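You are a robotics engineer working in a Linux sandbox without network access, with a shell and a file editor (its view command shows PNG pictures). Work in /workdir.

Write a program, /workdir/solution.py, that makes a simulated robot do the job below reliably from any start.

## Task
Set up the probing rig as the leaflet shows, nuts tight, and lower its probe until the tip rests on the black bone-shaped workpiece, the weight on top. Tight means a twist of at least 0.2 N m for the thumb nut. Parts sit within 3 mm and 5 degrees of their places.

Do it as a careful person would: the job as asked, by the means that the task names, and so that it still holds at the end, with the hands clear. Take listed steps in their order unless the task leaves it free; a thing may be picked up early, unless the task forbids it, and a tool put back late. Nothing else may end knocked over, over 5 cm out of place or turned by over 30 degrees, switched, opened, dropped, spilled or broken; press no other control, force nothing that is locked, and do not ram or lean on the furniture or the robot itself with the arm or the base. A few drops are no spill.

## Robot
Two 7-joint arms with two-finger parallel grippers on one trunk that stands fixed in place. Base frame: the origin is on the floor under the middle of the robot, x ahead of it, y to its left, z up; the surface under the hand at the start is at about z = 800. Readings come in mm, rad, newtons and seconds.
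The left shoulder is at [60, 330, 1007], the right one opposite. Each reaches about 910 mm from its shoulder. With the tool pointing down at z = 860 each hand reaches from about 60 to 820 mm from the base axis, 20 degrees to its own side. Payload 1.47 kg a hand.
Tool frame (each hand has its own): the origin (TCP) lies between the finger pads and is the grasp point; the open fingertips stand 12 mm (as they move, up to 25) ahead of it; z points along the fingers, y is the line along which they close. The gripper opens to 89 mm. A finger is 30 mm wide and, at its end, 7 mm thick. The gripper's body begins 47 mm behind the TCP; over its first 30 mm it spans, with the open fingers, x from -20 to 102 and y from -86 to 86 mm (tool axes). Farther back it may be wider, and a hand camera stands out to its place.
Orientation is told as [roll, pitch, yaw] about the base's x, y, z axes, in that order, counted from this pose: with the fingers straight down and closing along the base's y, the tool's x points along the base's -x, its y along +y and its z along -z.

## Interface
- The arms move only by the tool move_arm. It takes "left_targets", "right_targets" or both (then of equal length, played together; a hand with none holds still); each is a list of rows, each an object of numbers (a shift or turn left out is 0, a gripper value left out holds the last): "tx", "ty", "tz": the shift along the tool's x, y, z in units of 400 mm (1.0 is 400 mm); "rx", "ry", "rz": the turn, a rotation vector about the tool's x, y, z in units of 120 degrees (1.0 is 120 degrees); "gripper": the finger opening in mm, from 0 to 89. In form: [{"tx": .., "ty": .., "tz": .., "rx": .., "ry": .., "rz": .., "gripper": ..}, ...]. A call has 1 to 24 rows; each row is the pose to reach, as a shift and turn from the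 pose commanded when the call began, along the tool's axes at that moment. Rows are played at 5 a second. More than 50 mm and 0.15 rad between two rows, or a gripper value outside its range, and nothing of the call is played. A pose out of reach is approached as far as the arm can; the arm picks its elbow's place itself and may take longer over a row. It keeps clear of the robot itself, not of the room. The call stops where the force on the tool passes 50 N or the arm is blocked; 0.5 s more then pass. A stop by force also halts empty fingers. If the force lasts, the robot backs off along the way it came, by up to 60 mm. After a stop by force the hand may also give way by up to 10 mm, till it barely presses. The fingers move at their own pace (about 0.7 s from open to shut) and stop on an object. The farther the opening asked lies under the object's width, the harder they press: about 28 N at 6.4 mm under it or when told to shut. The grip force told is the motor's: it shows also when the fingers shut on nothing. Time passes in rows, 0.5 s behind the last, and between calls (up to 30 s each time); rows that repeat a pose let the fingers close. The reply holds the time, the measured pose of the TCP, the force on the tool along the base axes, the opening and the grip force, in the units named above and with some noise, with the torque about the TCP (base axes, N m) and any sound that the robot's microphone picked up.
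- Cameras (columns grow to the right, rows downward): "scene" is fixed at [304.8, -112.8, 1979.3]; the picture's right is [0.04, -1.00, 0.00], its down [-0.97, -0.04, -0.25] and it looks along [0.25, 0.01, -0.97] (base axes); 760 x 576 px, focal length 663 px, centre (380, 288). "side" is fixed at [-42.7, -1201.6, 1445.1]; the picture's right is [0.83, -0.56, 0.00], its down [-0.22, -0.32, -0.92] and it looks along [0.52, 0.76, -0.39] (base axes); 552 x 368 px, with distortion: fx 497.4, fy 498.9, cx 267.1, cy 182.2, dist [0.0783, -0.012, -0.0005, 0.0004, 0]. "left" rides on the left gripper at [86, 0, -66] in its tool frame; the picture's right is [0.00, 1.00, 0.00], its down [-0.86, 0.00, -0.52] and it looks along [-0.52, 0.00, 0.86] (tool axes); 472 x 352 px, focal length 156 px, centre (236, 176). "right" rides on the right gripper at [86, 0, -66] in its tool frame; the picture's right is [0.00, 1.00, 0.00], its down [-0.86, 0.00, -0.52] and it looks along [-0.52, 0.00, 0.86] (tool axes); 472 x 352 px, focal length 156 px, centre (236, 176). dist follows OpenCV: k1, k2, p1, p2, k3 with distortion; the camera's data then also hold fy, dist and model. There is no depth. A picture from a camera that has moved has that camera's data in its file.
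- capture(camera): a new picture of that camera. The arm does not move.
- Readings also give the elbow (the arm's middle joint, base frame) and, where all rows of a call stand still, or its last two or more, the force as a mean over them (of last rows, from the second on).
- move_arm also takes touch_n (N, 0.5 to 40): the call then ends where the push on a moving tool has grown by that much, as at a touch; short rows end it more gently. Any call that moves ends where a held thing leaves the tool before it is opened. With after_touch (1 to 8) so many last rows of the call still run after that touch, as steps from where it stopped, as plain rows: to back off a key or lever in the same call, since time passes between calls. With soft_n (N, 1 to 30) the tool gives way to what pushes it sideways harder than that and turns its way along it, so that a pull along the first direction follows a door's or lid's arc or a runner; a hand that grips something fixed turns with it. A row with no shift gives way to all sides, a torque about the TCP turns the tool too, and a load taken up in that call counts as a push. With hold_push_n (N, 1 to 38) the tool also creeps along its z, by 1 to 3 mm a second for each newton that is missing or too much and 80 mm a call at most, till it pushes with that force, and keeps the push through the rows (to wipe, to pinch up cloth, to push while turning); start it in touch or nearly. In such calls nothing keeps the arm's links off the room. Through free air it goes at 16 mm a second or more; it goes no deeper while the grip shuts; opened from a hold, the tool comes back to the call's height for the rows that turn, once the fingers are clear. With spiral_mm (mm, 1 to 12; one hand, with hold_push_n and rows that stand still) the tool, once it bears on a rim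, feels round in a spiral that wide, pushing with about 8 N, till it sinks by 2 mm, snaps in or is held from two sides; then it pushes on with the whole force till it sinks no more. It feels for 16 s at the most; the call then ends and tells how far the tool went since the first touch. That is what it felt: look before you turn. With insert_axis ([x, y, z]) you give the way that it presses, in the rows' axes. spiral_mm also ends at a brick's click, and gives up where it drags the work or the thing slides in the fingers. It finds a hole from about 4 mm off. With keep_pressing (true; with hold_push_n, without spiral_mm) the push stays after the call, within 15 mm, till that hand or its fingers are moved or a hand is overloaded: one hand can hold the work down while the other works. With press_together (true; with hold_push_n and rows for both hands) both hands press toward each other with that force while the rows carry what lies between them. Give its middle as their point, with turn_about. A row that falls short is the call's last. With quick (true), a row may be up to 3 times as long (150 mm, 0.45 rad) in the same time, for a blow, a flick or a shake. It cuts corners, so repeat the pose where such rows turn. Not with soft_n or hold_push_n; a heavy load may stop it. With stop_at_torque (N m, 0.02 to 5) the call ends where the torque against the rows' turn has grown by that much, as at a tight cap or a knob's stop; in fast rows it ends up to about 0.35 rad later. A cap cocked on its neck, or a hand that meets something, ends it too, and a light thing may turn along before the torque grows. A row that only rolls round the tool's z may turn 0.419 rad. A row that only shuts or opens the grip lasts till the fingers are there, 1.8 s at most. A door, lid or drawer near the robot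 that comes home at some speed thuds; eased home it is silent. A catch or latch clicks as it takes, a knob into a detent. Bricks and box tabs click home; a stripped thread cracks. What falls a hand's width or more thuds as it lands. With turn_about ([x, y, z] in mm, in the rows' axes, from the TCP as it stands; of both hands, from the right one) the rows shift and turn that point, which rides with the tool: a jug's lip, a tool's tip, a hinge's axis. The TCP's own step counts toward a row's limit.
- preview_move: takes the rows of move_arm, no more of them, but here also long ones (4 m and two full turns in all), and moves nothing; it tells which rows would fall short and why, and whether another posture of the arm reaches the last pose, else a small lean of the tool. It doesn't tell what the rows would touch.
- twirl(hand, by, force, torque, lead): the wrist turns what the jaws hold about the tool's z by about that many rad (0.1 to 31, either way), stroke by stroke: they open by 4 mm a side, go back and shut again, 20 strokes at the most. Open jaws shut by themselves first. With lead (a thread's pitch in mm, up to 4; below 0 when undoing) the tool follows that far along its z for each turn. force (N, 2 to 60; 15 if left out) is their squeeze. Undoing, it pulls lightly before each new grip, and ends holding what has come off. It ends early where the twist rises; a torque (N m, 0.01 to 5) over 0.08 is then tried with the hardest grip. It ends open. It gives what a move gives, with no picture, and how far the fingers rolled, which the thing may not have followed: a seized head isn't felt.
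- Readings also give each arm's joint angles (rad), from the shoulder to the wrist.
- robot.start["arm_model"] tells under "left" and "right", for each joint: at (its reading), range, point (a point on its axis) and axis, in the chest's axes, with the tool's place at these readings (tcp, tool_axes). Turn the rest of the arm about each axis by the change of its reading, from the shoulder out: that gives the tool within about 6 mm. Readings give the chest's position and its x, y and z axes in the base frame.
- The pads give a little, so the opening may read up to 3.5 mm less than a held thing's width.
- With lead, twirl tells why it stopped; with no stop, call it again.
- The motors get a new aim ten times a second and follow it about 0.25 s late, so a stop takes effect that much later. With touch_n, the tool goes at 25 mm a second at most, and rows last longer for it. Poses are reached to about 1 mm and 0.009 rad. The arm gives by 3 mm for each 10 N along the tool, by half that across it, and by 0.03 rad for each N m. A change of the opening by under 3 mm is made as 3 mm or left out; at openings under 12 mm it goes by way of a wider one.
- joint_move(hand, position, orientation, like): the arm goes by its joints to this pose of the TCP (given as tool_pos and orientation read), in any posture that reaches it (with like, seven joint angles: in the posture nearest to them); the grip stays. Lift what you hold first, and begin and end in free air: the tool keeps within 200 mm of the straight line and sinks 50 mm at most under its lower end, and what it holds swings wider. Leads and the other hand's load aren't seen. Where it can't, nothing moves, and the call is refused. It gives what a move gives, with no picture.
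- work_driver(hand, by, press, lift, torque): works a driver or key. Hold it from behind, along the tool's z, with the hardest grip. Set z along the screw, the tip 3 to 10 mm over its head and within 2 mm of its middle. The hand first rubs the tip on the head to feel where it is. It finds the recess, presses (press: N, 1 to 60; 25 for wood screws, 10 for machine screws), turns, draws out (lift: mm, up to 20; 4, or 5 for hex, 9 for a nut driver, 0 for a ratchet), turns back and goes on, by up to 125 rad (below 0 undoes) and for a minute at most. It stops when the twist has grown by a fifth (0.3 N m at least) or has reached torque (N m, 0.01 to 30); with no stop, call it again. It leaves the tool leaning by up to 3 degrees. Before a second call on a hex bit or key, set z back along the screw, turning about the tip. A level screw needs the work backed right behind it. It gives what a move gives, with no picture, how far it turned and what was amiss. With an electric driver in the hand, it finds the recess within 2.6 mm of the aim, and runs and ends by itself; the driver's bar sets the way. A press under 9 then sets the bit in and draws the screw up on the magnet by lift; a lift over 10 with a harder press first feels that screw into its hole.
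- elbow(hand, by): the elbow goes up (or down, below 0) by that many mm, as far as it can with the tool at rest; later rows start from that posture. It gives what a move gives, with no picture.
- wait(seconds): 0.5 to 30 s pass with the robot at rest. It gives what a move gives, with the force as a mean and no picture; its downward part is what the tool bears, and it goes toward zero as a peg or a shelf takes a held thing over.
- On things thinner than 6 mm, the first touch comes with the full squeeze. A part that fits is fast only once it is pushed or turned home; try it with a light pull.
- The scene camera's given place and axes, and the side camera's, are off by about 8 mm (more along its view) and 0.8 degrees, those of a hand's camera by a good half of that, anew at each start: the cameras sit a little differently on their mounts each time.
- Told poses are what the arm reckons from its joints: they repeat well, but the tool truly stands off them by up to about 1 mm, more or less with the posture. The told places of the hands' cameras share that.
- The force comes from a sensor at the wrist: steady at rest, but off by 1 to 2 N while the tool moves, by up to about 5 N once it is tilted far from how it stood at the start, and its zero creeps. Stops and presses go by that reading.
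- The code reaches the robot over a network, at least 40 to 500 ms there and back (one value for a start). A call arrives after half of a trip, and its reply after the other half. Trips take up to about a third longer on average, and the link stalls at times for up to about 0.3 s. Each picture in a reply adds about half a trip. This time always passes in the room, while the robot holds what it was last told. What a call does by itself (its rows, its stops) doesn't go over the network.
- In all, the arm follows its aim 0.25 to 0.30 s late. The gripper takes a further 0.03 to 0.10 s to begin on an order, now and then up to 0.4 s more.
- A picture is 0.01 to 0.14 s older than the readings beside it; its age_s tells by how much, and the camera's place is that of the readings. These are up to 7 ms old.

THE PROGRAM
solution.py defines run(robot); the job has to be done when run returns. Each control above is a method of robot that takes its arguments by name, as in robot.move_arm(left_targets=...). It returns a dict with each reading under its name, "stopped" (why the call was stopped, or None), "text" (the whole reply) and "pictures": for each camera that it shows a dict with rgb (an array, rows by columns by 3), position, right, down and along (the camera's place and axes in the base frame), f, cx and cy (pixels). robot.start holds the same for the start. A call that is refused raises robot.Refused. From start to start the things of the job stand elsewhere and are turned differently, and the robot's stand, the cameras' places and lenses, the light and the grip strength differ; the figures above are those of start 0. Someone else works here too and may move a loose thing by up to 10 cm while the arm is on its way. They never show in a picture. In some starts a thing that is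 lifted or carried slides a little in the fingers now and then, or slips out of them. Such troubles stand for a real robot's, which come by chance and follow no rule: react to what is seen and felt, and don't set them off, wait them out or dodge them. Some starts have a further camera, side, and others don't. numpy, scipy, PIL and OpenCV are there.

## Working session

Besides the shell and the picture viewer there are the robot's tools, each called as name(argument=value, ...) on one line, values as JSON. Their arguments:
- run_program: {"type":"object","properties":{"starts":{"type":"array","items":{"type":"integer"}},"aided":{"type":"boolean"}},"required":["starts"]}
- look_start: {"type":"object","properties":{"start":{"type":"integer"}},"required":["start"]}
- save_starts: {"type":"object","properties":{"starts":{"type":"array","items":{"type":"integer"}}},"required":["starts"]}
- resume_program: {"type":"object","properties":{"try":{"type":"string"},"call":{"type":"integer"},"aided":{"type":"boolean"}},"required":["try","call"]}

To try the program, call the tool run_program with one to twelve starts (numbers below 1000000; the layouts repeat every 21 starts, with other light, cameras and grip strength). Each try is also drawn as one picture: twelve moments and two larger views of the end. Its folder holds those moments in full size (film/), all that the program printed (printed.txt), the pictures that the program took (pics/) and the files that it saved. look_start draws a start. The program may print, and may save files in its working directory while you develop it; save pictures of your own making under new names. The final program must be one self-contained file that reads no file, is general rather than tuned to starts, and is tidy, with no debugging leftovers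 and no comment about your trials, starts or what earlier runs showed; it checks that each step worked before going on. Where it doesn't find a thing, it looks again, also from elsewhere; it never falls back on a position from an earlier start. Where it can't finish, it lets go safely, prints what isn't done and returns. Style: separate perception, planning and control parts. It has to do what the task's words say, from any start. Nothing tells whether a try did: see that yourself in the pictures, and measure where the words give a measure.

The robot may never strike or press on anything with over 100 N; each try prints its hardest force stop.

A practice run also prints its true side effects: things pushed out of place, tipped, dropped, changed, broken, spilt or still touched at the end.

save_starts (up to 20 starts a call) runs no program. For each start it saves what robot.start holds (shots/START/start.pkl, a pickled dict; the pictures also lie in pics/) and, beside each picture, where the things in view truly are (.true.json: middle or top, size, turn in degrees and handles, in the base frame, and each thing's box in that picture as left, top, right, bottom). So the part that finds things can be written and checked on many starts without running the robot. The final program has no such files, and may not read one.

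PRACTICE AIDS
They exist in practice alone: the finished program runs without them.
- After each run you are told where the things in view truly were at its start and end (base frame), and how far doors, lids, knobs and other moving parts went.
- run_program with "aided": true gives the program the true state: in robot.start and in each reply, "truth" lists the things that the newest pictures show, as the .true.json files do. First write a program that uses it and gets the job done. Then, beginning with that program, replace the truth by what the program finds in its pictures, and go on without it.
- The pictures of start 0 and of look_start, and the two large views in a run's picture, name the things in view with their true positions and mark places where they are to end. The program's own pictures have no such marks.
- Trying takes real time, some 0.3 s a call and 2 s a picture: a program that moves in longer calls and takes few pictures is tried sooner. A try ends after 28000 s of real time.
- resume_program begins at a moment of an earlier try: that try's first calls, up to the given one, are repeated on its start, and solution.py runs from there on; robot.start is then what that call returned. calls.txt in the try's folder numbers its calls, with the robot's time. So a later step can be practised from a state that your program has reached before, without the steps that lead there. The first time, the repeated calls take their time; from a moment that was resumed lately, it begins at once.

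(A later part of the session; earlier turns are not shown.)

```bash
cd /workdir; ls; wc -l src/*; cat build.py; cat dev/epi.py
```

```text
build.py
cfg.json
dev
lg.py
mont.py
pics
runs
shots
solution.py
src
src_old_1
src_old_2
src_old_3
src_old_4
start0
summ.py
   197 src/a_geometry.py
   375 src/b_shapes.py
   755 src/c_perception.py
   562 src/d_planning.py
   283 src/e_control.py
   404 src/f_job.py
  2576 total
import glob,sys
src=''.join(open(f).read() for f in sorted(glob.glob('/workdir/src/*.py'))).rstrip()+'\n'
open('/workdir/dev/rig.py','w').write(src)
if len(sys.argv)>1:
    if sys.argv[1]!='final': src+='\n\n'+open(sys.argv[1]).read()
    open('/workdir/solution.py','w').write(src)
import pickle,time,traceback,os,sys,json
np.set_printoptions(precision=2,suppress=True,linewidth=220)
_real_run = run
_SH={s.name:s for s in (DOWEL,ROUND,BALL,COLUMN,NUT,BUSH,PROBE,WEIGHT,BONE,BOW,BRIDGE)}
_NM={'locating dowel':DOWEL,'bone-shaped workpiece':BONE,'bowed workpiece':BOW,'round workpiece':ROUND,'datum ball':BALL,'bridge column':COLUMN,'probe bridge':BRIDGE,'guide bush':BUSH,'plunger probe':PROBE,'probe weight':WEIGHT}
_ALL=list(STUDS)+STEPS
def run(robot):
    logf=open('log.txt','w'); D=dict(n=0,t=0,truth=None,pic=0,cpu=time.process_time(),depth=0); os.makedirs('dbg',exist_ok=True)
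    def log(*a): print(f"[{D['n']} {D['t']:.0f}s c{time.process_time()-D['cpu']:.0f}]",*a,file=logf,flush=True)
    G=globals(); G['_log']=log
    cfg=json.load(open('/workdir/cfg.json')) if os.path.exists('/workdir/cfg.json') else {}
    state=None
    if robot.start['t']>1 and cfg.get('resume'):
        state=min((pickle.load(open(f'/workdir/runs/{p}.pkl'.replace(':','/dbg/step'),'rb')) for p in cfg['resume']),key=lambda st:sum(np.linalg.norm(h[2][:3,3]-robot.start[n+'_tool_pos']) for h,n in zip(st['hands'],('left','right')))); D['n']=state['n']
    start=dict(state['start']) if state else robot.start
    if state: start.update({k:v for k,v in robot.start.items() if k not in('pictures','arm_model')})
    class Rec:
        Refused=robot.Refused
        def __getattr__(s,name):
            def f(**k):
                D['n']+=1
                try: r=getattr(robot,name)(**k)
                except robot.Refused as e: log('NOTE REFUSED',name,str(e)[:20]); raise
                if name=='capture':
                    D['pic']+=1; D['truth']=r.get('truth'); D['rgb']=r['pictures'][k['camera']]
                else: D['t']=r['t']
                return r
            return f
    Rec.start=start
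    _call=Hand.call
    def call(self,control,aim,**k):
        try: st=_call(self,control,aim,**k)
        except Setback: log(self.name[0],control[:5],'slip at',self.tool[:3,3].round(1),f'w{self.opening:.1f}'); raise
        T=self.tool; r=self.reply
        o={a:(np.round(b,2) if a!='hand' else b) for a,b in k.items() if 'targets' not in a and a not in('position','orientation','like','hand','seconds')}
        rows=k.get(self.name+'_targets')
        log(self.name[0],control[:5],len(rows) if rows else '',*[f'{a}={b}' for a,b in o.items()],'at',T[:3,3].round(1),'err',(T[:3,3]-aim[:3,3]).round(1),(turn_vector(T[:3,:3]@aim[:3,:3].T)*1000).round(0),'F',self.read('contact_force').round(1),f'w{self.opening:.1f}',f"Tz{self.read('wrist_torque')[2]:.2f} j{self.joints[6]:.1f}" if 'stop_at_torque' in k or 'hold_push_n' in k else '',('STOP '+str(st).split('hand):')[-1].split(';')[0].replace('the force on the tool changed by as much as was asked','touch')) if st else '',('\n      '+' | '.join(l for l in r['text'].split('\n') if not l.startswith(('t:','left_','right_','chest')))[:900]+f" torque {self.read('wrist_torque')}") if control=='twirl' or 'spiral_mm' in k or 'sound' in r['text'] or 'heard' in r['text'] else '')
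        if D.get('step',0)>14 and r.get('truth') and control=='move_arm' and abs(T[2,3]-970)<25:
            TT={t['name']:t for t in r['truth']}; log('    ',*[f"{n.split()[-1]} {TT[n]['centre']} t{TT[n].get('tilt')}" for n in ('guide bush','plunger probe','probe weight') if n in TT and TT[n]['centre'][2]>890])
        return st
    Hand.call=call
    _look=Hand.look
    def look(self):
        v=_look(self); v.n=D['n']; v.rgb=D['rgb']['rgb']; v.truth=D['truth']
        pickle.dump(dict(picture=D['rgb'],told=v.told,seat=self.seat,tool=v.tool,opening=v.opening,truth=D['truth'],load=self.load and (self.load.shape.name,self.load.pose),world=snap_world(D['job'].world)),open(f"dbg/v{D['n']:04d}.pkl",'wb'))
        return v
    Hand.look=look
    def terr(shape,P):
        if not D['truth']: return ''
        if shape in(BASE_PRINT,):
            T=[t for t in D['truth'] if 'base' in t['name']]
            return f"TRUTH {(P[:2,3]-T[0]['centre'][:2]).round(1)} yaw {np.degrees(heading(P)):.2f}/{T[0]['yaw']}" if T else ''
        T=[t for t in D['truth'] if _NM.get(t['name']) is shape]
        if not T: return ''
        c=apply(P,[0,0,shape.height/2]) if shape.round else apply(P,shape.anchor)
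        t=min(T,key=lambda t:np.linalg.norm(c-t['centre'])); return f"TRUTH {(c-t['centre']).round(1)} tilt {np.degrees(tilt(P)):.1f}/{t['tilt']}"
    _fit=fit
    def fit_(shape,frame,views,*a,**k):
        f=_fit(shape,frame,views,*a,**k); who=sys._getframe(1).f_code.co_name
        if who=='refit_resting': who=sys._getframe(2).f_code.co_name
        if who not in('refine','judged','find_plate','follow_tray') and (who!='gone' or f.support<.3 and f.seen>60):
            log('  fit',who,shape.name[:6],f'sup {f.support:.2f} seen {f.seen:.0f}','moved',(apply(f.pose,shape.anchor)-apply(frame,shape.anchor)).round(1),(turn_vector(f.pose[:3,:3]@frame[:3,:3].T)*1000).round(0),terr(shape,f.pose))
        return f
    G['fit']=fit_
    def snap_world(w):
        return w and dict(base=w.base,bench=w.bench,trays=list(w.trays),loose=[(p.shape.name,p.pose,p.support,p.examined) for p in w.loose],decoys=[(p.shape.name,p.pose) for p in w.decoys],missed=[(p.shape.name,p.pose) for p in w.missed],mounted={_ALL.index(s):P for s,P in w.mounted.items()},unexplored=w.unexplored)
    def found(w): return ' '.join(f'{p.shape.name[:4]} {p.centre.round(0)} t{np.degrees(tilt(p.pose)):.0f} {p.support:.2f};' for p in w.loose).replace('. ',' ').replace('.]',']')
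    _do=Job.do
    def do(self,step):
        if self.finished(step): return
        i=D['step']=STEPS.index(step); log('=== STEP',i,step.shape.name)
        pickle.dump(dict(n=D['n'],start={k:v for k,v in start.items() if k!='truth'},world=snap_world(self.world),hands=[(h.seat,h.mount,h.aim) for h in self.hands],hand=self.hands.index(self.hand),tightened=[_ALL.index(s) for s in self.tightened]),open(f'dbg/step{i:02d}'+('b' if os.path.exists(f'dbg/step{i:02d}.pkl') else '')+'.pkl','wb'))
        if i>cfg.get('last',99): raise SystemExit
        return _do(self,step)
    Job.do=do
    _plan=Planner.next_move
    def plan(self,step):
        r=_plan(self,step); part,m,direct=r[:3]; L=lambda T:np.degrees(np.arccos(-T[2,2]))*np.sign(T[2,0]+1e-3)
        log('PLAN',part.shape.name,part.centre.round(0),f'tilt {np.degrees(tilt(part.pose)):.0f} sup {part.support:.2f}','LR'[m.arm],f'cost {m.cost:.1f} grasp {m.source.grasps.costs[m.grasp]:.2f} lean {L(m.pick.tool):.0f}>{L(m.place.tool):.0f}','direct' if direct else ('via' if part.shape is step.shape else 'asi'),m.target.frame[:3,3].round(0),round(np.degrees(tilt(m.target.frame))))
        return r
    Planner.next_move=plan
    _rev=World.review
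    def rev(self,step,views,spot,reach):
        before=list(self.loose); _rev(self,step,views,spot,reach)
        log('REVIEW',spot.round(0),reach,len(views),'views; new:',*[f'{p.shape.name[:4]} {p.centre.round(0)} t{np.degrees(tilt(p.pose)):.0f} {p.support:.2f} {terr(p.shape,p.pose)};' for p in self.loose if p not in before],'lacking',[s.name[:4] for s in PART_SHAPES if self.lacking(s)])
    World.review=rev
    _fl=World.follow_load
    def fl(self,load,views,up):
        P=_fl(self,load,views,up); T=views[-1].tool
        if P is not load.pose: log('NOTE slid',(apply(T@P,load.shape.anchor)-apply(T@load.pose,load.shape.anchor)).round(1),round(gap(P,load.pose)[1]*1000))
        log('  load',terr(load.shape,T@P)); return P
    World.follow_load=fl
    _wr=Hand.wring
    def wr(self,top):
        t=_wr(self,top); log(f'NOTE twist {t:.2f}'); return t
    Hand.wring=wr
    _fs=World.follow_swaying
    def fs(self,views):
        _fs(self,views)
        if STEPS[15] in self.mounted:
            P=self.mounted[STEPS[15]]; T=[t for t in D['truth'] or [] if t['name']=='plunger probe']
            log(f"NOTE tilt {np.degrees(tilt(P)):.1f}/{T and T[0]['tilt']}",(np.degrees((self.base@P)[:2,2])).round(1))
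    World.follow_swaying=fs
    _dn=Planner.drawing_near
    def dn(self,a):
        r=_dn(self,a)
        if r: log('NOTE drag',f'{a:.0f}',r and r[2].round(0),[round(min(apart(h.shoulder,self.world.goal(s)[:3,3]) for h in self.arms)) for s in STUDS])
        return r
    Planner.drawing_near=dn
    _sw=Job.sweep
    def sw(self,step):
        log('NOTE sweep'); _sw(self,step); log('FOUND',found(self.world))
    Job.sweep=sw
    _tb=Job.take_bearings
    def tb(self):
        D['job']=self
        if not state:
            _tb(self); log('FOUND',found(self.world),'lacking',[s.name[:4] for s in PART_SHAPES if self.world.lacking(s)]); return
        s=state['world']; w=self.world=World.__new__(World); w.base,w.bench,w.trays,w.unexplored=s['base'],s['bench'],s['trays'],s['unexplored']
        w.loose=[Part(_SH[n],*r) for n,*r in s['loose']]; w.decoys=[Part(_SH[n],P) for n,P in s['decoys']]; w.missed=[Part(_SH[n],P) for n,P in s.get('missed',[])]; self.base_home=w.base[:3,3]; w.mounted={_ALL[i]:P for i,P in s['mounted'].items()}
        for h,(seat,mount,aim) in zip(self.hands,state['hands']): h.seat,h.mount,h.aim=seat,mount,aim
        self.planner=Planner(w,[h.arm for h in self.hands]); self.hand=self.hands[state['hand']]; self.tightened=[_ALL[i] for i in state['tightened']]
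    Job.take_bearings=tb
    _si=Setback.__init__
    def si(self,*a): log('SETBACK',a[0]); _si(self,*a)
    Setback.__init__=si
    import builtins
    G['print']=lambda *a,**k: builtins.print(*a,**k) if k or not str(a[0]).startswith('Trying') else None
    try: _real_run(Rec())
    except SystemExit: pass
    except Exception: traceback.print_exc(); traceback.print_exc(file=logf)
    log('END')
```

```bash
cd /workdir; cat src/a_geometry.py src/b_shapes.py
```

```text
"""Sets up the probing rig as its leaflet shows.

The file has five parts: geometry, the shapes of things, perception, planning and control, followed by the job
itself. Lengths are in mm, angles in rad, and poses are 4 x 4 matrices in the robot's base frame.
"""

import contextlib
import copy
import functools
import itertools
import warnings
from dataclasses import dataclass

import cv2
import numpy as np
from scipy.optimize import least_squares
from scipy.spatial.transform import Rotation


class Setback(Exception):
    """Something did not work out; the job looks again, at `spot` if one is given, and makes a new try."""

    def __init__(self, reason, spot=None):
        super().__init__(reason)
        self.spot = spot


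# ======================================================================================================================
# Geometry
# ======================================================================================================================

UP = np.array([0.0, 0.0, 1.0])
FINGERS_DOWN = np.diag([-1.0, 1.0, -1.0])


def turn(vector):
    """Rotation matrices for one or many rotation vectors."""
    vector = np.asarray(vector, float)
    return Rotation.from_rotvec(vector.reshape(-1, 3)).as_matrix().reshape(vector.shape[:-1] + (3, 3))


def turn_vector(rotation):
    return Rotation.from_matrix(rotation).as_rotvec()


def about(axis, angle):
    return turn(np.multiply.outer(angle, np.eye(3)["xyz".index(axis)]))


def pose(position=(0.0, 0.0, 0.0), rotation=np.eye(3)):
    position = np.asarray(position, float)
    result = np.zeros(np.broadcast_shapes(position.shape[:-1], rotation.shape[:-2]) + (4, 4))
    result[..., :3, :3], result[..., :3, 3], result[..., 3, 3] = rotation, position, 1.0
    return result


def inverse(frame):
    back = np.swapaxes(frame[..., :3, :3], -1, -2)
    return pose(-np.einsum("...ij,...j->...i", back, frame[..., :3, 3]), back)


def apply(frame, points):
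    """Carries a point, or rows of points, out of one or many frames."""
    points = np.asarray(points, float)
    if points.ndim == 1:
        return frame[..., :3, :3] @ points + frame[..., :3, 3]
    return points @ np.swapaxes(frame[..., :3, :3], -1, -2) + frame[..., None, :3, 3]


def shifted(frame, shift):
    return pose(frame[..., :3, 3] + shift, frame[..., :3, :3])


def raised(frame, height):
    return shifted(frame, np.multiply.outer(height, UP))


def twisted(frame, twist, pivot):
    """The frame after a shift (twist[:3]) and a turn (twist[3:]) about the pivot."""
    spin = turn(twist[..., 3:])
    position = np.einsum("...ij,...j->...i", spin, frame[..., :3, 3] - pivot) + pivot + twist[..., :3]
    return pose(position, spin @ frame[..., :3, :3])


def between(start, end, fraction):
    spin = turn(np.multiply.outer(fraction, turn_vector(end[:3, :3] @ start[:3, :3].T)))
    return pose(start[:3, 3] + np.multiply.outer(fraction, end[:3, 3] - start[:3, 3]), spin @ start[:3, :3])


def gap(first, second):
    """Distance and angle between two poses."""
    return (np.linalg.norm(first[:3, 3] - second[:3, 3]),
            np.linalg.norm(turn_vector(first[:3, :3] @ second[:3, :3].T)))


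def apart(first, second):
    """Distance between points as seen from above."""
    return np.linalg.norm((first - second)[..., :2], axis=-1)


def unit(vector):
    return vector / (np.linalg.norm(vector, axis=-1, keepdims=True) + 1e-9)


def tilt(frame):
    return np.arccos(np.clip(frame[..., 2, 2], -1.0, 1.0))


def heading(frame):
    return np.arctan2(frame[..., 1, 0], frame[..., 0, 0])


def swing(source, target):
    """The smallest rotation that takes one unit vector onto another."""
    axis = np.cross(source, target)
    angle = np.arctan2(np.linalg.norm(axis, axis=-1), np.sum(source * target, -1))
    return turn(unit(axis + [1e-7, 0.0, 0.0]) * angle[..., None])


def aligned(frame, direction, pivot=(0.0, 0.0, 0.0)):
    """The frame turned about one of its own points until its z has the given direction."""
    rotation = swing(frame[:3, 2], direction) @ frame[:3, :3]
    return pose(apply(frame, pivot) - rotation @ pivot, rotation)


def tool_rotation(facing, lean=0.0):
    """Fingers down with the camera towards `facing`; a positive lean points them that way and raises the camera."""
    return about("z", facing) @ about("y", -np.asarray(lean)) @ np.diag([1.0, -1.0, -1.0])


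def rotation_from_axes(axes):
    return Rotation.from_matrix(np.transpose(axes)).as_matrix()


def rotation_from_reading(angles):
    return Rotation.from_euler("xyz", angles).as_matrix() @ FINGERS_DOWN


def reading_from_rotation(rotation):
    with warnings.catch_warnings():
        warnings.simplefilter("ignore")
        return Rotation.from_matrix(rotation @ FINGERS_DOWN).as_euler("xyz")


def lattice(*axes):
    return np.stack(np.meshgrid(*axes, indexing="ij"), -1).reshape(-1, len(axes))


def spaced(low, high, step):
    return np.linspace(low, high, int(np.ceil((high - low) / step - 1e-6)) + 1)


def circle(radius, centre=(0.0, 0.0), count=32):
    angles = np.arange(count) * 2 * np.pi / count
    return np.c_[np.cos(angles), np.sin(angles)] * radius + centre


def rectangle(x_low, x_high, y_low, y_high):
    return np.array([[x_low, y_low], [x_high, y_low], [x_high, y_high], [x_low, y_high]], float)


def at_height(points, height):
    return np.c_[points, np.full(len(points), float(height))]


def prism(outline, low, high):
    return np.vstack([at_height(outline, low), at_height(outline, high)])


def walk(loop, step, least=8):
    """Evenly spaced points on a closed polygon, with their directions and their spacing."""
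    closed = np.vstack([loop, loop[:1]])
    along = np.r_[0.0, np.cumsum(np.linalg.norm(np.diff(closed, axis=0), axis=1))]
    count = max(least, int(round(along[-1] / step)))

    def point(distance):
        return np.stack([np.interp(distance % along[-1], along, closed[:, k]) for k in range(2)], -1)

    stations = (np.arange(count) + 0.5) * along[-1] / count
    return point(stations), unit(point(stations + 1.5) - point(stations - 1.5)), along[-1] / count


def blend_outline(strokes, fillet, grow=0.0):
    """Outline of round-ended strokes (start, end, radius) with filleted inner corners, counter-clockwise."""
    scale, half = 5.0, 100.0
    canvas = np.zeros((int(2 * half * scale),) * 2, np.uint8)
    grid = lattice(*[np.arange(len(canvas)) / scale - half] * 2)[:, ::-1]
    for start, end, radius in strokes:
        start, span = np.array(start, float), np.subtract(end, start)
        along = np.clip((grid - start) @ span / max(span @ span, 1e-9), 0.0, 1.0)
        inside = np.linalg.norm(grid - start - along[:, None] * span, axis=1) <= radius + fillet
        canvas |= inside.reshape(canvas.shape)
    depth = cv2.distanceTransform(canvas, cv2.DIST_L2, cv2.DIST_MASK_PRECISE) / scale
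    loops, _ = cv2.findContours(np.uint8(depth > fillet - grow), cv2.RETR_EXTERNAL, cv2.CHAIN_APPROX_NONE)
    return loops[0][::-4, 0] / scale - half


# ======================================================================================================================
# Shapes of the parts, the bench and the hand
# ======================================================================================================================

METAL, DARK, RED, BRASS, BLUE = range(5)


@dataclass
class Marks:
    """What a shape shows to each of N eyes: M edge points with direction and visible length, and K colour spots."""

    points: np.ndarray
    tangents: np.ndarray
    lengths: np.ndarray
    spots: np.ndarray
    spot_weights: np.ndarray
    tones: np.ndarray


@dataclass
class Grip:
    """A line along a part's z on which the pads can close, across the part's y after a turn by `angle`."""

    place: tuple
    angle: float
    width: float
    low: float
    high: float
    most_lean: float
    price: float = 0.0


class Turned:
    """A body of revolution about z with its foot at the origin: sections (low, high, radius, tone) and a ball."""

    printed = False
    round = True
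    ELEVATIONS = np.radians(np.arange(-87.5, 88.0, 5.0))

    def __init__(self, name, sections, bore=0.0, ball=None, anchor=None, chamfer=0.0):
        self.name, self.bore, self.ball = name, bore, ball
        self.reversible = len(sections) == 1
        self.sections = [(low + chamfer, high - chamfer, radius - chamfer / 6, tone)
                         for low, high, radius, tone in sections]
        self.solids = [section[:3] for section in sections]
        self.pieces = [prism(circle(radius, count=16), a, b) for low, high, radius in self.solids
                       for a, b in itertools.pairwise(spaced(low, high, 9.0))]
        if ball:
            centre, radius, _ = ball
            self.solids.append((centre - 0.55 * radius, centre + 0.55 * radius, 0.9 * radius))
            self.pieces.append(np.vstack([at_height(circle(radius * np.cos(a), count=12), centre + radius * np.sin(a))
                                          for a in np.radians([-80, -40, 0, 40, 80])]))
        self.skin = np.unique(np.vstack(self.pieces), axis=0)
        self.height = self.skin[:, 2].max()
        self.radius = max(solid[2] for solid in self.solids)
        self.anchor = np.array([0.0, 0.0, anchor or self.height / 2])
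        self.size = max(self.height / 2, self.radius)
        self.cue = max(section[3] for section in sections)
        widest = [solid for solid in self.solids if solid[2] == self.radius]
        self.grips = [Grip((0.0, 0.0), 0.0, 2 * self.radius, widest[0][0], widest[-1][1], 1.75 if self.reversible else np.pi)]
        self.core = np.vstack([at_height(circle(0.6 * radius, count=4), z) for low, high, radius in self.solids
                               for z in spaced(low + 2.0, high - 2.0, 6.0)])
        views = [self._seen_from(self.anchor + 170.0 * np.array([np.cos(e), 0.0, np.sin(e)]), self.size / 3.5)
                 for e in self.ELEVATIONS]
        self.table = [np.float32([view[k] for view in views]) for k in range(5)]
        self.tones = views[0][5]

    def contains(self, points):
        radii, heights = np.hypot(points[:, 0], points[:, 1]), points[:, 2]
        return np.any([(heights > low + 1.5) & (heights < high - 1.5) & (radii < radius - 1.5)
                       for low, high, radius in self.solids], 0)

    def marks(self, eyes, fine):
        azimuth = np.arctan2(eyes[:, 1], eyes[:, 0])
        reach = np.hypot(eyes[:, 0], eyes[:, 1])
        if fine:
            *arrays, tones = self._seen_from(np.array([reach[0], 0.0, eyes[0, 2]]), 1.8)
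            points, tangents, lengths, spots, weights = (array[None] for array in arrays)
        else:
            elevation = np.arctan2(eyes[:, 2] - self.anchor[2], reach)
            index = np.clip((elevation / np.pi + 0.5) * len(self.ELEVATIONS), 0, len(self.ELEVATIONS) - 1).astype(int)
            points, tangents, lengths, spots, weights = (array[index] for array in self.table)
            tones = self.tones
        spin = np.zeros((len(eyes), 3, 3), np.float32)
        spin[:, 0, 0] = spin[:, 1, 1] = np.cos(azimuth)
        spin[:, 0, 1], spin[:, 1, 0], spin[:, 2, 2] = np.sin(azimuth), -np.sin(azimuth), 1.0
        return Marks(points @ spin, tangents @ spin, lengths, spots @ spin, weights, tones)

    def _seen_from(self, eye, step):
        """Rims, limbs and colour spots as seen from an eye in the x-z plane."""
        edges, spots = [], []

        def add_ring(height, radius, shown=True):
            ring = circle(1.0, count=max(8, 2 * int(np.pi * radius / step)))
            edges.append((at_height(ring * radius, height), at_height(ring[:, ::-1] * [-1, 1], 0.0),
                          np.full(len(ring), shown * 2 * np.pi * radius / len(ring))))

        for height, radius in sorted({(z, r) for low, high, r, _ in self.sections for z in (low, high)}):
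            add_ring(height, radius)
        if self.bore:
            add_ring(self.sections[-1][1], self.bore, eye[2] > self.height)
            add_ring(0.0, self.bore, eye[2] < 0.0)
        for low, high, radius, tone in self.sections:
            count = max(1, int(round((high - low) / step)))
            heights = low + (np.arange(count) + 0.5) * (high - low) / count
            grazing = np.arccos(min(1.0, radius / max(eye[0], 1e-6)))
            for side in (-1.0, 1.0):
                limb = np.tile([radius * np.cos(grazing), side * radius * np.sin(grazing)], (count, 1))
                edges.append((np.c_[limb, heights], np.tile(UP, (count, 1)),
                              np.full(count, (grazing > 0.3) * (high - low) / count)))
            wall = radius * np.array([[0.87, -0.5], [0.87, 0.5]])
            face = circle(0.75 * radius, count=4)
            spots += [(p, tone, radius * (high - low)) for p in at_height(wall, (low + high) / 2)]
            spots += [(p, tone, radius * radius * 0.8) for p in at_height(face, high if eye[2] > high else low)]
        if self.ball:
            height, radius, tone = self.ball
            sight = unit(eye - height * UP)
            plane = np.array([[0.0, 1.0, 0.0], np.cross(sight, [0.0, 1.0, 0.0])])
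            ring = circle(1.0, count=max(8, 2 * int(np.pi * radius / step)))
            edges.append((height * UP + radius * ring @ plane, (ring[:, ::-1] * [-1, 1]) @ plane,
                          np.full(len(ring), 2 * np.pi * radius / len(ring))))
            spots.append((height * UP + radius * sight, tone, np.pi * radius * radius))
        points, tangents, lengths = (np.concatenate(column) for column in zip(*edges))
        places, tones, areas = (np.array(column) for column in zip(*spots))
        return points, tangents, lengths * self._open(points, eye), places, areas * self._open(places, eye), tones

    def _open(self, points, eye):
        """Which points the body itself does not hide from the eye."""
        rays = eye - points
        rise = np.where(np.abs(rays[:, 2]) < 1e-6, 1e-6, rays[:, 2])
        nearest = -np.sum(points[:, :2] * rays[:, :2], 1) / (np.sum(rays[:, :2] ** 2, 1) + 1e-9)
        hidden = np.zeros(len(points), bool)
        for low, high, radius, *_ in self.sections + self.solids[len(self.sections):]:
            first, last = np.sort([(low + 0.1 - points[:, 2]) / rise, (high - 0.1 - points[:, 2]) / rise], axis=0)
            closest = points[:, :2] + np.clip(nearest, np.maximum(first, 0.0), last)[:, None] * rays[:, :2]
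            hidden |= (last > 0.0) & (np.hypot(*closest.T) < radius - 0.1)
        return ~hidden


class Flat:
    """Outlines drawn up along z from the origin, with round holes (centre, radius) through them."""

    round = False
    cue = DARK

    def __init__(self, name, outlines, height, holes=(), spots=(), tone=METAL, grips=(), reversible=False,
                 printed=False, coarse_step=8.0):
        self.name, self.outlines, self.height, self.holes = name, outlines, height, holes
        self.grips, self.reversible, self.printed = grips, reversible, printed
        corners = np.vstack(outlines)
        self.anchor = np.r_[(corners.min(0) + corners.max(0)) / 2, height / 2]
        self.size = np.ptp(corners, axis=0).max() / 2
        self.spots = at_height(np.reshape(spots, (-1, 2)), height)
        self.tones = np.full(len(self.spots), tone)
        self.core = self.spots - height / 2 * UP
        self.edges = {False: self._edges(coarse_step, False), True: self._edges(2.5, not printed)}
        rim = np.vstack([walk(outline, 2.5)[0] for outline in outlines])
        self.skin = prism(rim, 0.0, height)
        cuts = spaced(corners[:, 0].min(), corners[:, 0].max(), 8.0)
        self.pieces = [prism(rim[(rim[:, 0] > a - 2.6) & (rim[:, 0] < b + 2.6)], 0.0, height)
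                       for a, b in itertools.pairwise(cuts)] if holes else [prism(corners, 0.0, height)]

    def _edges(self, step, with_foot):
        """Rows of point, direction, length and whether the edge lies at the foot."""
        loops = [(outline, self.height) for outline in self.outlines]
        loops += [(circle(radius, centre), self.height) for centre, radius in self.holes]
        loops += [(outline, 0.0) for outline in self.outlines if with_foot]
        rows = []
        for loop, height in loops:
            points, tangents, length = walk(loop, step)
            rows.append(np.c_[at_height(points, height), at_height(tangents, 0.0),
                              np.tile([length, height < self.height], (len(points), 1))])
        return np.float32(np.vstack(rows))

    def contains(self, points):
        outline = np.float32(self.outlines[0])
        return np.array([1.5 < z < self.height - 1.5 and cv2.pointPolygonTest(outline, (x, y), True) > 1.5
                         for x, y, z in points.tolist()])

    def marks(self, eyes, fine):
        edges = self.edges[fine]
        points, tangents, lengths, at_foot = edges[:, :3], edges[:, 3:6], edges[:, 6], edges[:, 7] > 0
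        if fine:
            lengths = lengths * (~at_foot | (np.sum(np.cross(tangents, UP) * unit(eyes[0] - points), 1) > 0.1))
        return Marks(points[None], tangents[None], lengths * (eyes[:, 2:] > self.height), self.spots[None],
                     np.ones((1, len(self.spots))), self.tones)


BONE_STROKES = [((-40, 0), (-40, 0), 24.0), ((-40, 0), (40, 0), 11.0), ((40, 0), (40, 0), 16.0)]
BOW_SPINE = [(-30.0, 0.0), (-17.4, 10.1), (0.0, 14.9), (17.4, 10.1), (30.0, 0.0)]
BOW_STROKES = [(a, b, 14.5) for a, b in itertools.pairwise(BOW_SPINE)]
BRIDGE_OUTLINE = np.vstack([circle(5.0, corner, 16)[np.arange(4 * k, 4 * k + 5) % 16]
                            for k, corner in enumerate([(112, 12), (-112, 12), (-112, -12), (112, -12)])])

BONE_GRIPS = [Grip((7.5, 0.0), 0.0, 22.0, 0.0, 26.0, 0.45)] + [
    Grip((-40.0, 0.0), angle, 48.0, 0.0, 26.0, 0.55, 2.0) for angle in np.radians([-25, 0, 25])]
BOW_GRIPS = [Grip((0.0, 11.4), 0.0, 36.0, 0.0, 26.0, 0.1)] + [
    Grip((23.0 * side, 3.0), -0.5 * side, 33.0, 0.0, 26.0, 0.35, 3.0) for side in (-1, 1)]
BRIDGE_GRIPS = [Grip((x, 0.0), 0.0, 34.0, 0.0, 12.0, 0.3, (x / 25) ** 2) for x in np.arange(-60.0, 61.0, 20.0)]

DOWEL = Turned("dowel", [(0, 42, 6.0, METAL)], chamfer=1.5)
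ROUND = Turned("round workpiece", [(0, 26, 22.0, DARK)], bore=7.5)
BALL = Turned("datum ball", [(0, 11, 6.0, METAL), (11, 25, 11.0, METAL), (25, 37, 3.5, METAL)], ball=(46, 10.0, METAL))
COLUMN = Turned("column", [(0, 72, 11.0, METAL)], bore=5.0)
NUT = Turned("thumb nut", [(0, 5.5, 7.0, BRASS), (5.5, 16, 13.5, BRASS)], bore=4.0)
BUSH = Turned("guide bush", [(0, 11, 8.0, RED), (11, 25, 14.0, RED)], bore=5.8)
PROBE = Turned("probe", [(10, 85, 5.0, METAL), (85, 99, 11.0, DARK), (99, 105, 21.0, METAL), (105, 123, 21.0, BLUE),
                         (123, 129, 21.0, METAL), (129, 147, 4.8, METAL)], ball=(3, 3.0, RED), anchor=114)
WEIGHT = Turned("weight", [(0, 14, 24.0, DARK)], bore=5.3)
BONE = Flat("bone-shaped workpiece", [blend_outline(BONE_STROKES, 16.0)], 26.0, [((-40, 0), 7.2), ((40, 0), 7.2)],
            [(-56, 0), (-40, 16), (-40, -16), (-22, 0), (-8, 0), (8, 0), (24, 0), (40, 11), (40, -11)], DARK, BONE_GRIPS)
BOW = Flat("bowed workpiece", [blend_outline(BOW_STROKES, 14.0)], 26.0, [((-30, 0), 7.2), ((30, 0), 7.2)],
           [(-38, -7), (-18, 4), (-18, 18), (0, 8), (0, 22), (18, 4), (18, 18), (38, -7)], DARK, BOW_GRIPS)
BRIDGE = Flat("bridge", [BRIDGE_OUTLINE], 12.0, [((-100, 0), 5.0), ((0, 0), 8.5), ((100, 0), 5.0)],
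              [(x, y) for x in (-75, -30, 30, 75) for y in (-9, 9)], METAL, BRIDGE_GRIPS, reversible=True,
              coarse_step=14.0)

# The base's frame has its origin in the middle of its top face.
BASE_THICKNESS, HOLE_DEPTH, STUD_HEIGHT = 18.0, 12.0, 98.0
BONE_PLACE, BOW_PLACE, ROUND_PLACE, BALL_PLACE = (0.0, 40.0), (-62.0, -52.0), (32.0, -45.0), (98.0, -45.0)
DOWEL_PLACES = [(-40.0, 40.0), (40.0, 40.0), (-92.0, -52.0), (-32.0, -52.0), ROUND_PLACE]
STUD_PLACES, GUIDE_CENTRE = [(-100.0, 40.0), (100.0, 40.0)], (*BONE_PLACE, 85.0)
BASE_OUTLINE = rectangle(-125, 125, -85, 85)
BASE = Flat("base", [BASE_OUTLINE], BASE_THICKNESS, spots=lattice([-110, -70, 0, 75, 110], [-70, 0, 75]), tone=DARK)
STUD = Turned("stud", [(0, STUD_HEIGHT, 4.0, METAL)])
BASE_PRINT = Flat("base print",
                  [blend_outline(BONE_STROKES, 16.0, 2.0) + BONE_PLACE, circle(24.0, ROUND_PLACE, 64),
                   blend_outline(BOW_STROKES, 14.0, 2.0) + BOW_PLACE],
                  0.0, [(place, 8.0) for place in DOWEL_PLACES + [BALL_PLACE]], printed=True, coarse_step=6.0)


@dataclass(eq=False)
class Step:
    """A part's place in the base's frame, how far it goes down into that place, how much of it is then out of sight,
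    the earlier parts that it goes onto, how much of its way down it has to be screwed, and whether it then sways
    about the middle of the guide bush."""

    shape: object
    place: tuple
    stroke: float
    sunk: float = 0.0
    mates: tuple = ()
    thread: float = 0.0
    sways: bool = False


def read_leaflet():
    """The base's two studs, and the steps of the leaflet in their order."""
    studs = tuple(Step(STUD, (*place, 0.0), 0.0) for place in STUD_PLACES)
    dowels = [Step(DOWEL, (*place, -HOLE_DEPTH), HOLE_DEPTH, HOLE_DEPTH) for place in DOWEL_PLACES]
    workpieces = [Step(shape, (*place, 0.0), DOWEL.height - HOLE_DEPTH, mates=tuple(mates)) for shape, place, mates
                  in ((ROUND, ROUND_PLACE, dowels[4:]), (BOW, BOW_PLACE, dowels[2:4]), (BONE, BONE_PLACE, dowels[:2]))]
    ball = Step(BALL, (*BALL_PLACE, -11.0), 11.0, 11.0)
    columns = [Step(COLUMN, stud.place, STUD_HEIGHT, mates=(stud,)) for stud in studs]
    bridge = Step(BRIDGE, (*BONE_PLACE, 72.0), STUD_HEIGHT - 72.0, mates=studs)
    nuts = [Step(NUT, (*stud.place[:2], 84.0), STUD_HEIGHT - 84.0, mates=(stud,), thread=7.5) for stud in studs]
    bush = Step(BUSH, (*BONE_PLACE, 73.0), 11.0, 11.0, (bridge,))
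    probe = Step(PROBE, (*BONE_PLACE, BONE.height), 98.0 - BONE.height, mates=(bush,), sways=True)
    weight = Step(WEIGHT, (*BONE_PLACE, BONE.height + 129.0), 18.0, mates=(probe,), sways=True)
    return studs, [*dowels, *workpieces, ball, *columns, bridge, *nuts, bush, probe, weight]


STUDS, STEPS = read_leaflet()
TRAY_PARTS = [(BONE, BOW, ROUND, BALL, DOWEL), (PROBE, BRIDGE, WEIGHT, BUSH, NUT, COLUMN)]
PART_SHAPES = (BONE, BOW, PROBE, BRIDGE, ROUND, WEIGHT, BUSH, NUT, COLUMN, BALL, DOWEL)
THREAD_PITCH, TIGHT = 1.25, 0.2

# The bench's frame has its origin on the table top, midway between the places of the two trays.
TABLE_LEVEL, TRAY_HEIGHT = 800.0, 6.0
TRAY_PLACES = [(0.0, 300.0), (0.0, -300.0)]
TRAY_OUTLINE = rectangle(-105, 105, -140, 140)
BOARD_OUTLINE = rectangle(135, 435, -143, 307) @ about("z", -0.0215)[:2, :2] + [7.7, -2.5]
TABLE_OUTLINE = rectangle(-380, 450, -625, 760)
TRAY = Flat("tray", [TRAY_OUTLINE], TRAY_HEIGHT, coarse_step=14.0)
BOARD = Flat("breadboard", [BOARD_OUTLINE], 14.5, coarse_step=14.0)
BENCH = Flat("bench", [TRAY_OUTLINE + place for place in TRAY_PLACES] + [BOARD_OUTLINE], TRAY_HEIGHT,
             spots=lattice([160, 200], [-110, 80, 270]), tone=DARK, coarse_step=30.0)
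PLATE = Flat("steel plate", [rectangle(-20, 312, 483, 775)], 16.0)
BENCH_CLUTTER = ([prism(rectangle(200, 435, -143, 210), 15.0, 95.0)]
                 + [prism(circle(19.0, (x, 513), 12), 16.0, 34.0) for x in (5, 288)]
                 + [prism(rectangle(x, x + 8, -590, -158), 0.0, min(300.0, (x - 142) * 1.9)) for x in range(150, 330, 8)])
SOCKET = Turned("socket", [(0, 8, 10.0, METAL)], bore=6.8)
TUBE = Turned("tube", [(0, 42, 9.5, METAL)], bore=6.0)
PEG = Turned("peg", [(0, 12, 4.0, METAL)])
REST = Flat("rest", [rectangle(-22, 22, -5, 5)], 10.0)
TUBE_PLACE = (0.0, 70.0)
TRAY_HOLDERS = [[(SOCKET, (-70.0, y)) for y in range(-108, 109, 54)] + [(SOCKET, (-5.0, 30.0))],
                [(TUBE, TUBE_PLACE), (PEG, (0.0, -40.0)), (PEG, (0.0, -100.0)), (PEG, (-70.0, -15.0)),
                 (REST, (75.0, -65.0)), (REST, (75.0, 65.0))]]

CAMERA_PLACE = np.array([86.0, 0.0, -66.0])


def finger_reach(opening):
    """How far the fingertips stand ahead of the tool's origin."""
    return np.sqrt(55.0 ** 2 - (opening / 2 - 9.0) ** 2) - 30.0


def both_sides(boxes):
    return boxes + [(x, (-y[1], -y[0]), z) for x, y, z in boxes]


def finger_boxes(opening):
    """Pads, finger backs and knuckles as (x, y, z) ranges in the tool's frame."""
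    tip, half = finger_reach(opening), opening / 2
    return both_sides([((-15, 15), (half, half + 7), (tip - 12, tip)), ((-15, 15), (half, half + 14), (tip - 50, tip - 12)),
                       ((-14, 14), (half, half + 26), (tip - 62, tip - 42))])


def housing_boxes(opening):
    """Finger links, gripper body, connector, camera and wrist as (x, y, z) ranges in the tool's frame."""
    return both_sides([((-10, 10), (opening / 2, 56 + 0.37 * opening), (-88, finger_reach(opening) - 58))]) + [
        ((-24, 32), (-54, 54), (-90, -46)), ((-35, 38), (-52, 52), (-160, -90)), ((-60, -25), (-25, 25), (-122, -80)),
        ((72, 114), (-19, 19), (-100, -60)), ((33, 80), (-7, 7), (-130, -88)), ((-42, 42), (-45, 45), (-230, -160))]


def box_skin(boxes, step):
    """Points on the faces of boxes."""
    skins = []
    for box in boxes:
        points = lattice(*[spaced(low, high, step) for low, high in box])
        skins.append(points[np.any((points == np.min(box, 1)) | (points == np.max(box, 1)), axis=1)])
    return np.vstack(skins)


@dataclass(eq=False)
class Part:
    """A part whose pose is known."""

    shape: object
    pose: np.ndarray
    support: float = 1.0
    examined: bool = False

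    @property
    def centre(self):
        return apply(self.pose, self.shape.anchor)

    @property
    def skin(self):
        return apply(self.pose, self.shape.skin)

    def pieces(self):
        return [apply(self.pose, piece) for piece in self.shape.pieces]


class Terrain:
    """A height map of convex pieces on the table."""

    CELL, CORNER, SHAPE = 1.5, np.array([100.0, -800.0]), (640, 1120)

    def __init__(self, floor, pieces):
        self.floor = floor
        self.maps = {0.0: np.full(self.SHAPE, floor, np.float32)}
        for piece in sorted(pieces, key=lambda corners: corners[:, 2].max()):
            cells = np.int32(np.rint((piece[:, 1::-1] - self.CORNER[::-1]) / self.CELL * 16))
            cv2.fillConvexPoly(self.maps[0.0], cv2.convexHull(cells), float(piece[:, 2].max()), shift=4)

    def height(self, points, margin=0.0):
        """The greatest height within `margin` of each point or, for a margin below zero, the least."""
        if margin not in self.maps:
            step = min(margin, 7.5)
            self.height(np.zeros((1, 3)), margin - step)
            reach = np.arange(-int(abs(step) / self.CELL), int(abs(step) / self.CELL) + 1) * self.CELL
            disc = np.uint8(np.hypot(*np.meshgrid(reach, reach)) <= abs(step) + 0.3)
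            self.maps[margin] = (cv2.dilate if step > 0.0 else cv2.erode)(self.maps[margin - step], disc)
        row, column = (np.clip((points[..., k] - self.CORNER[k]) / self.CELL + 0.5, 0, self.SHAPE[k] - 1).astype(np.int32)
                       for k in range(2))
        return self.maps[margin].ravel()[row * self.SHAPE[1] + column]

    def headroom(self, points, margin):
        """How far each set of points stays above everything within `margin` of it."""
        return np.min(points[..., 2] - self.height(points, margin), -1)
```

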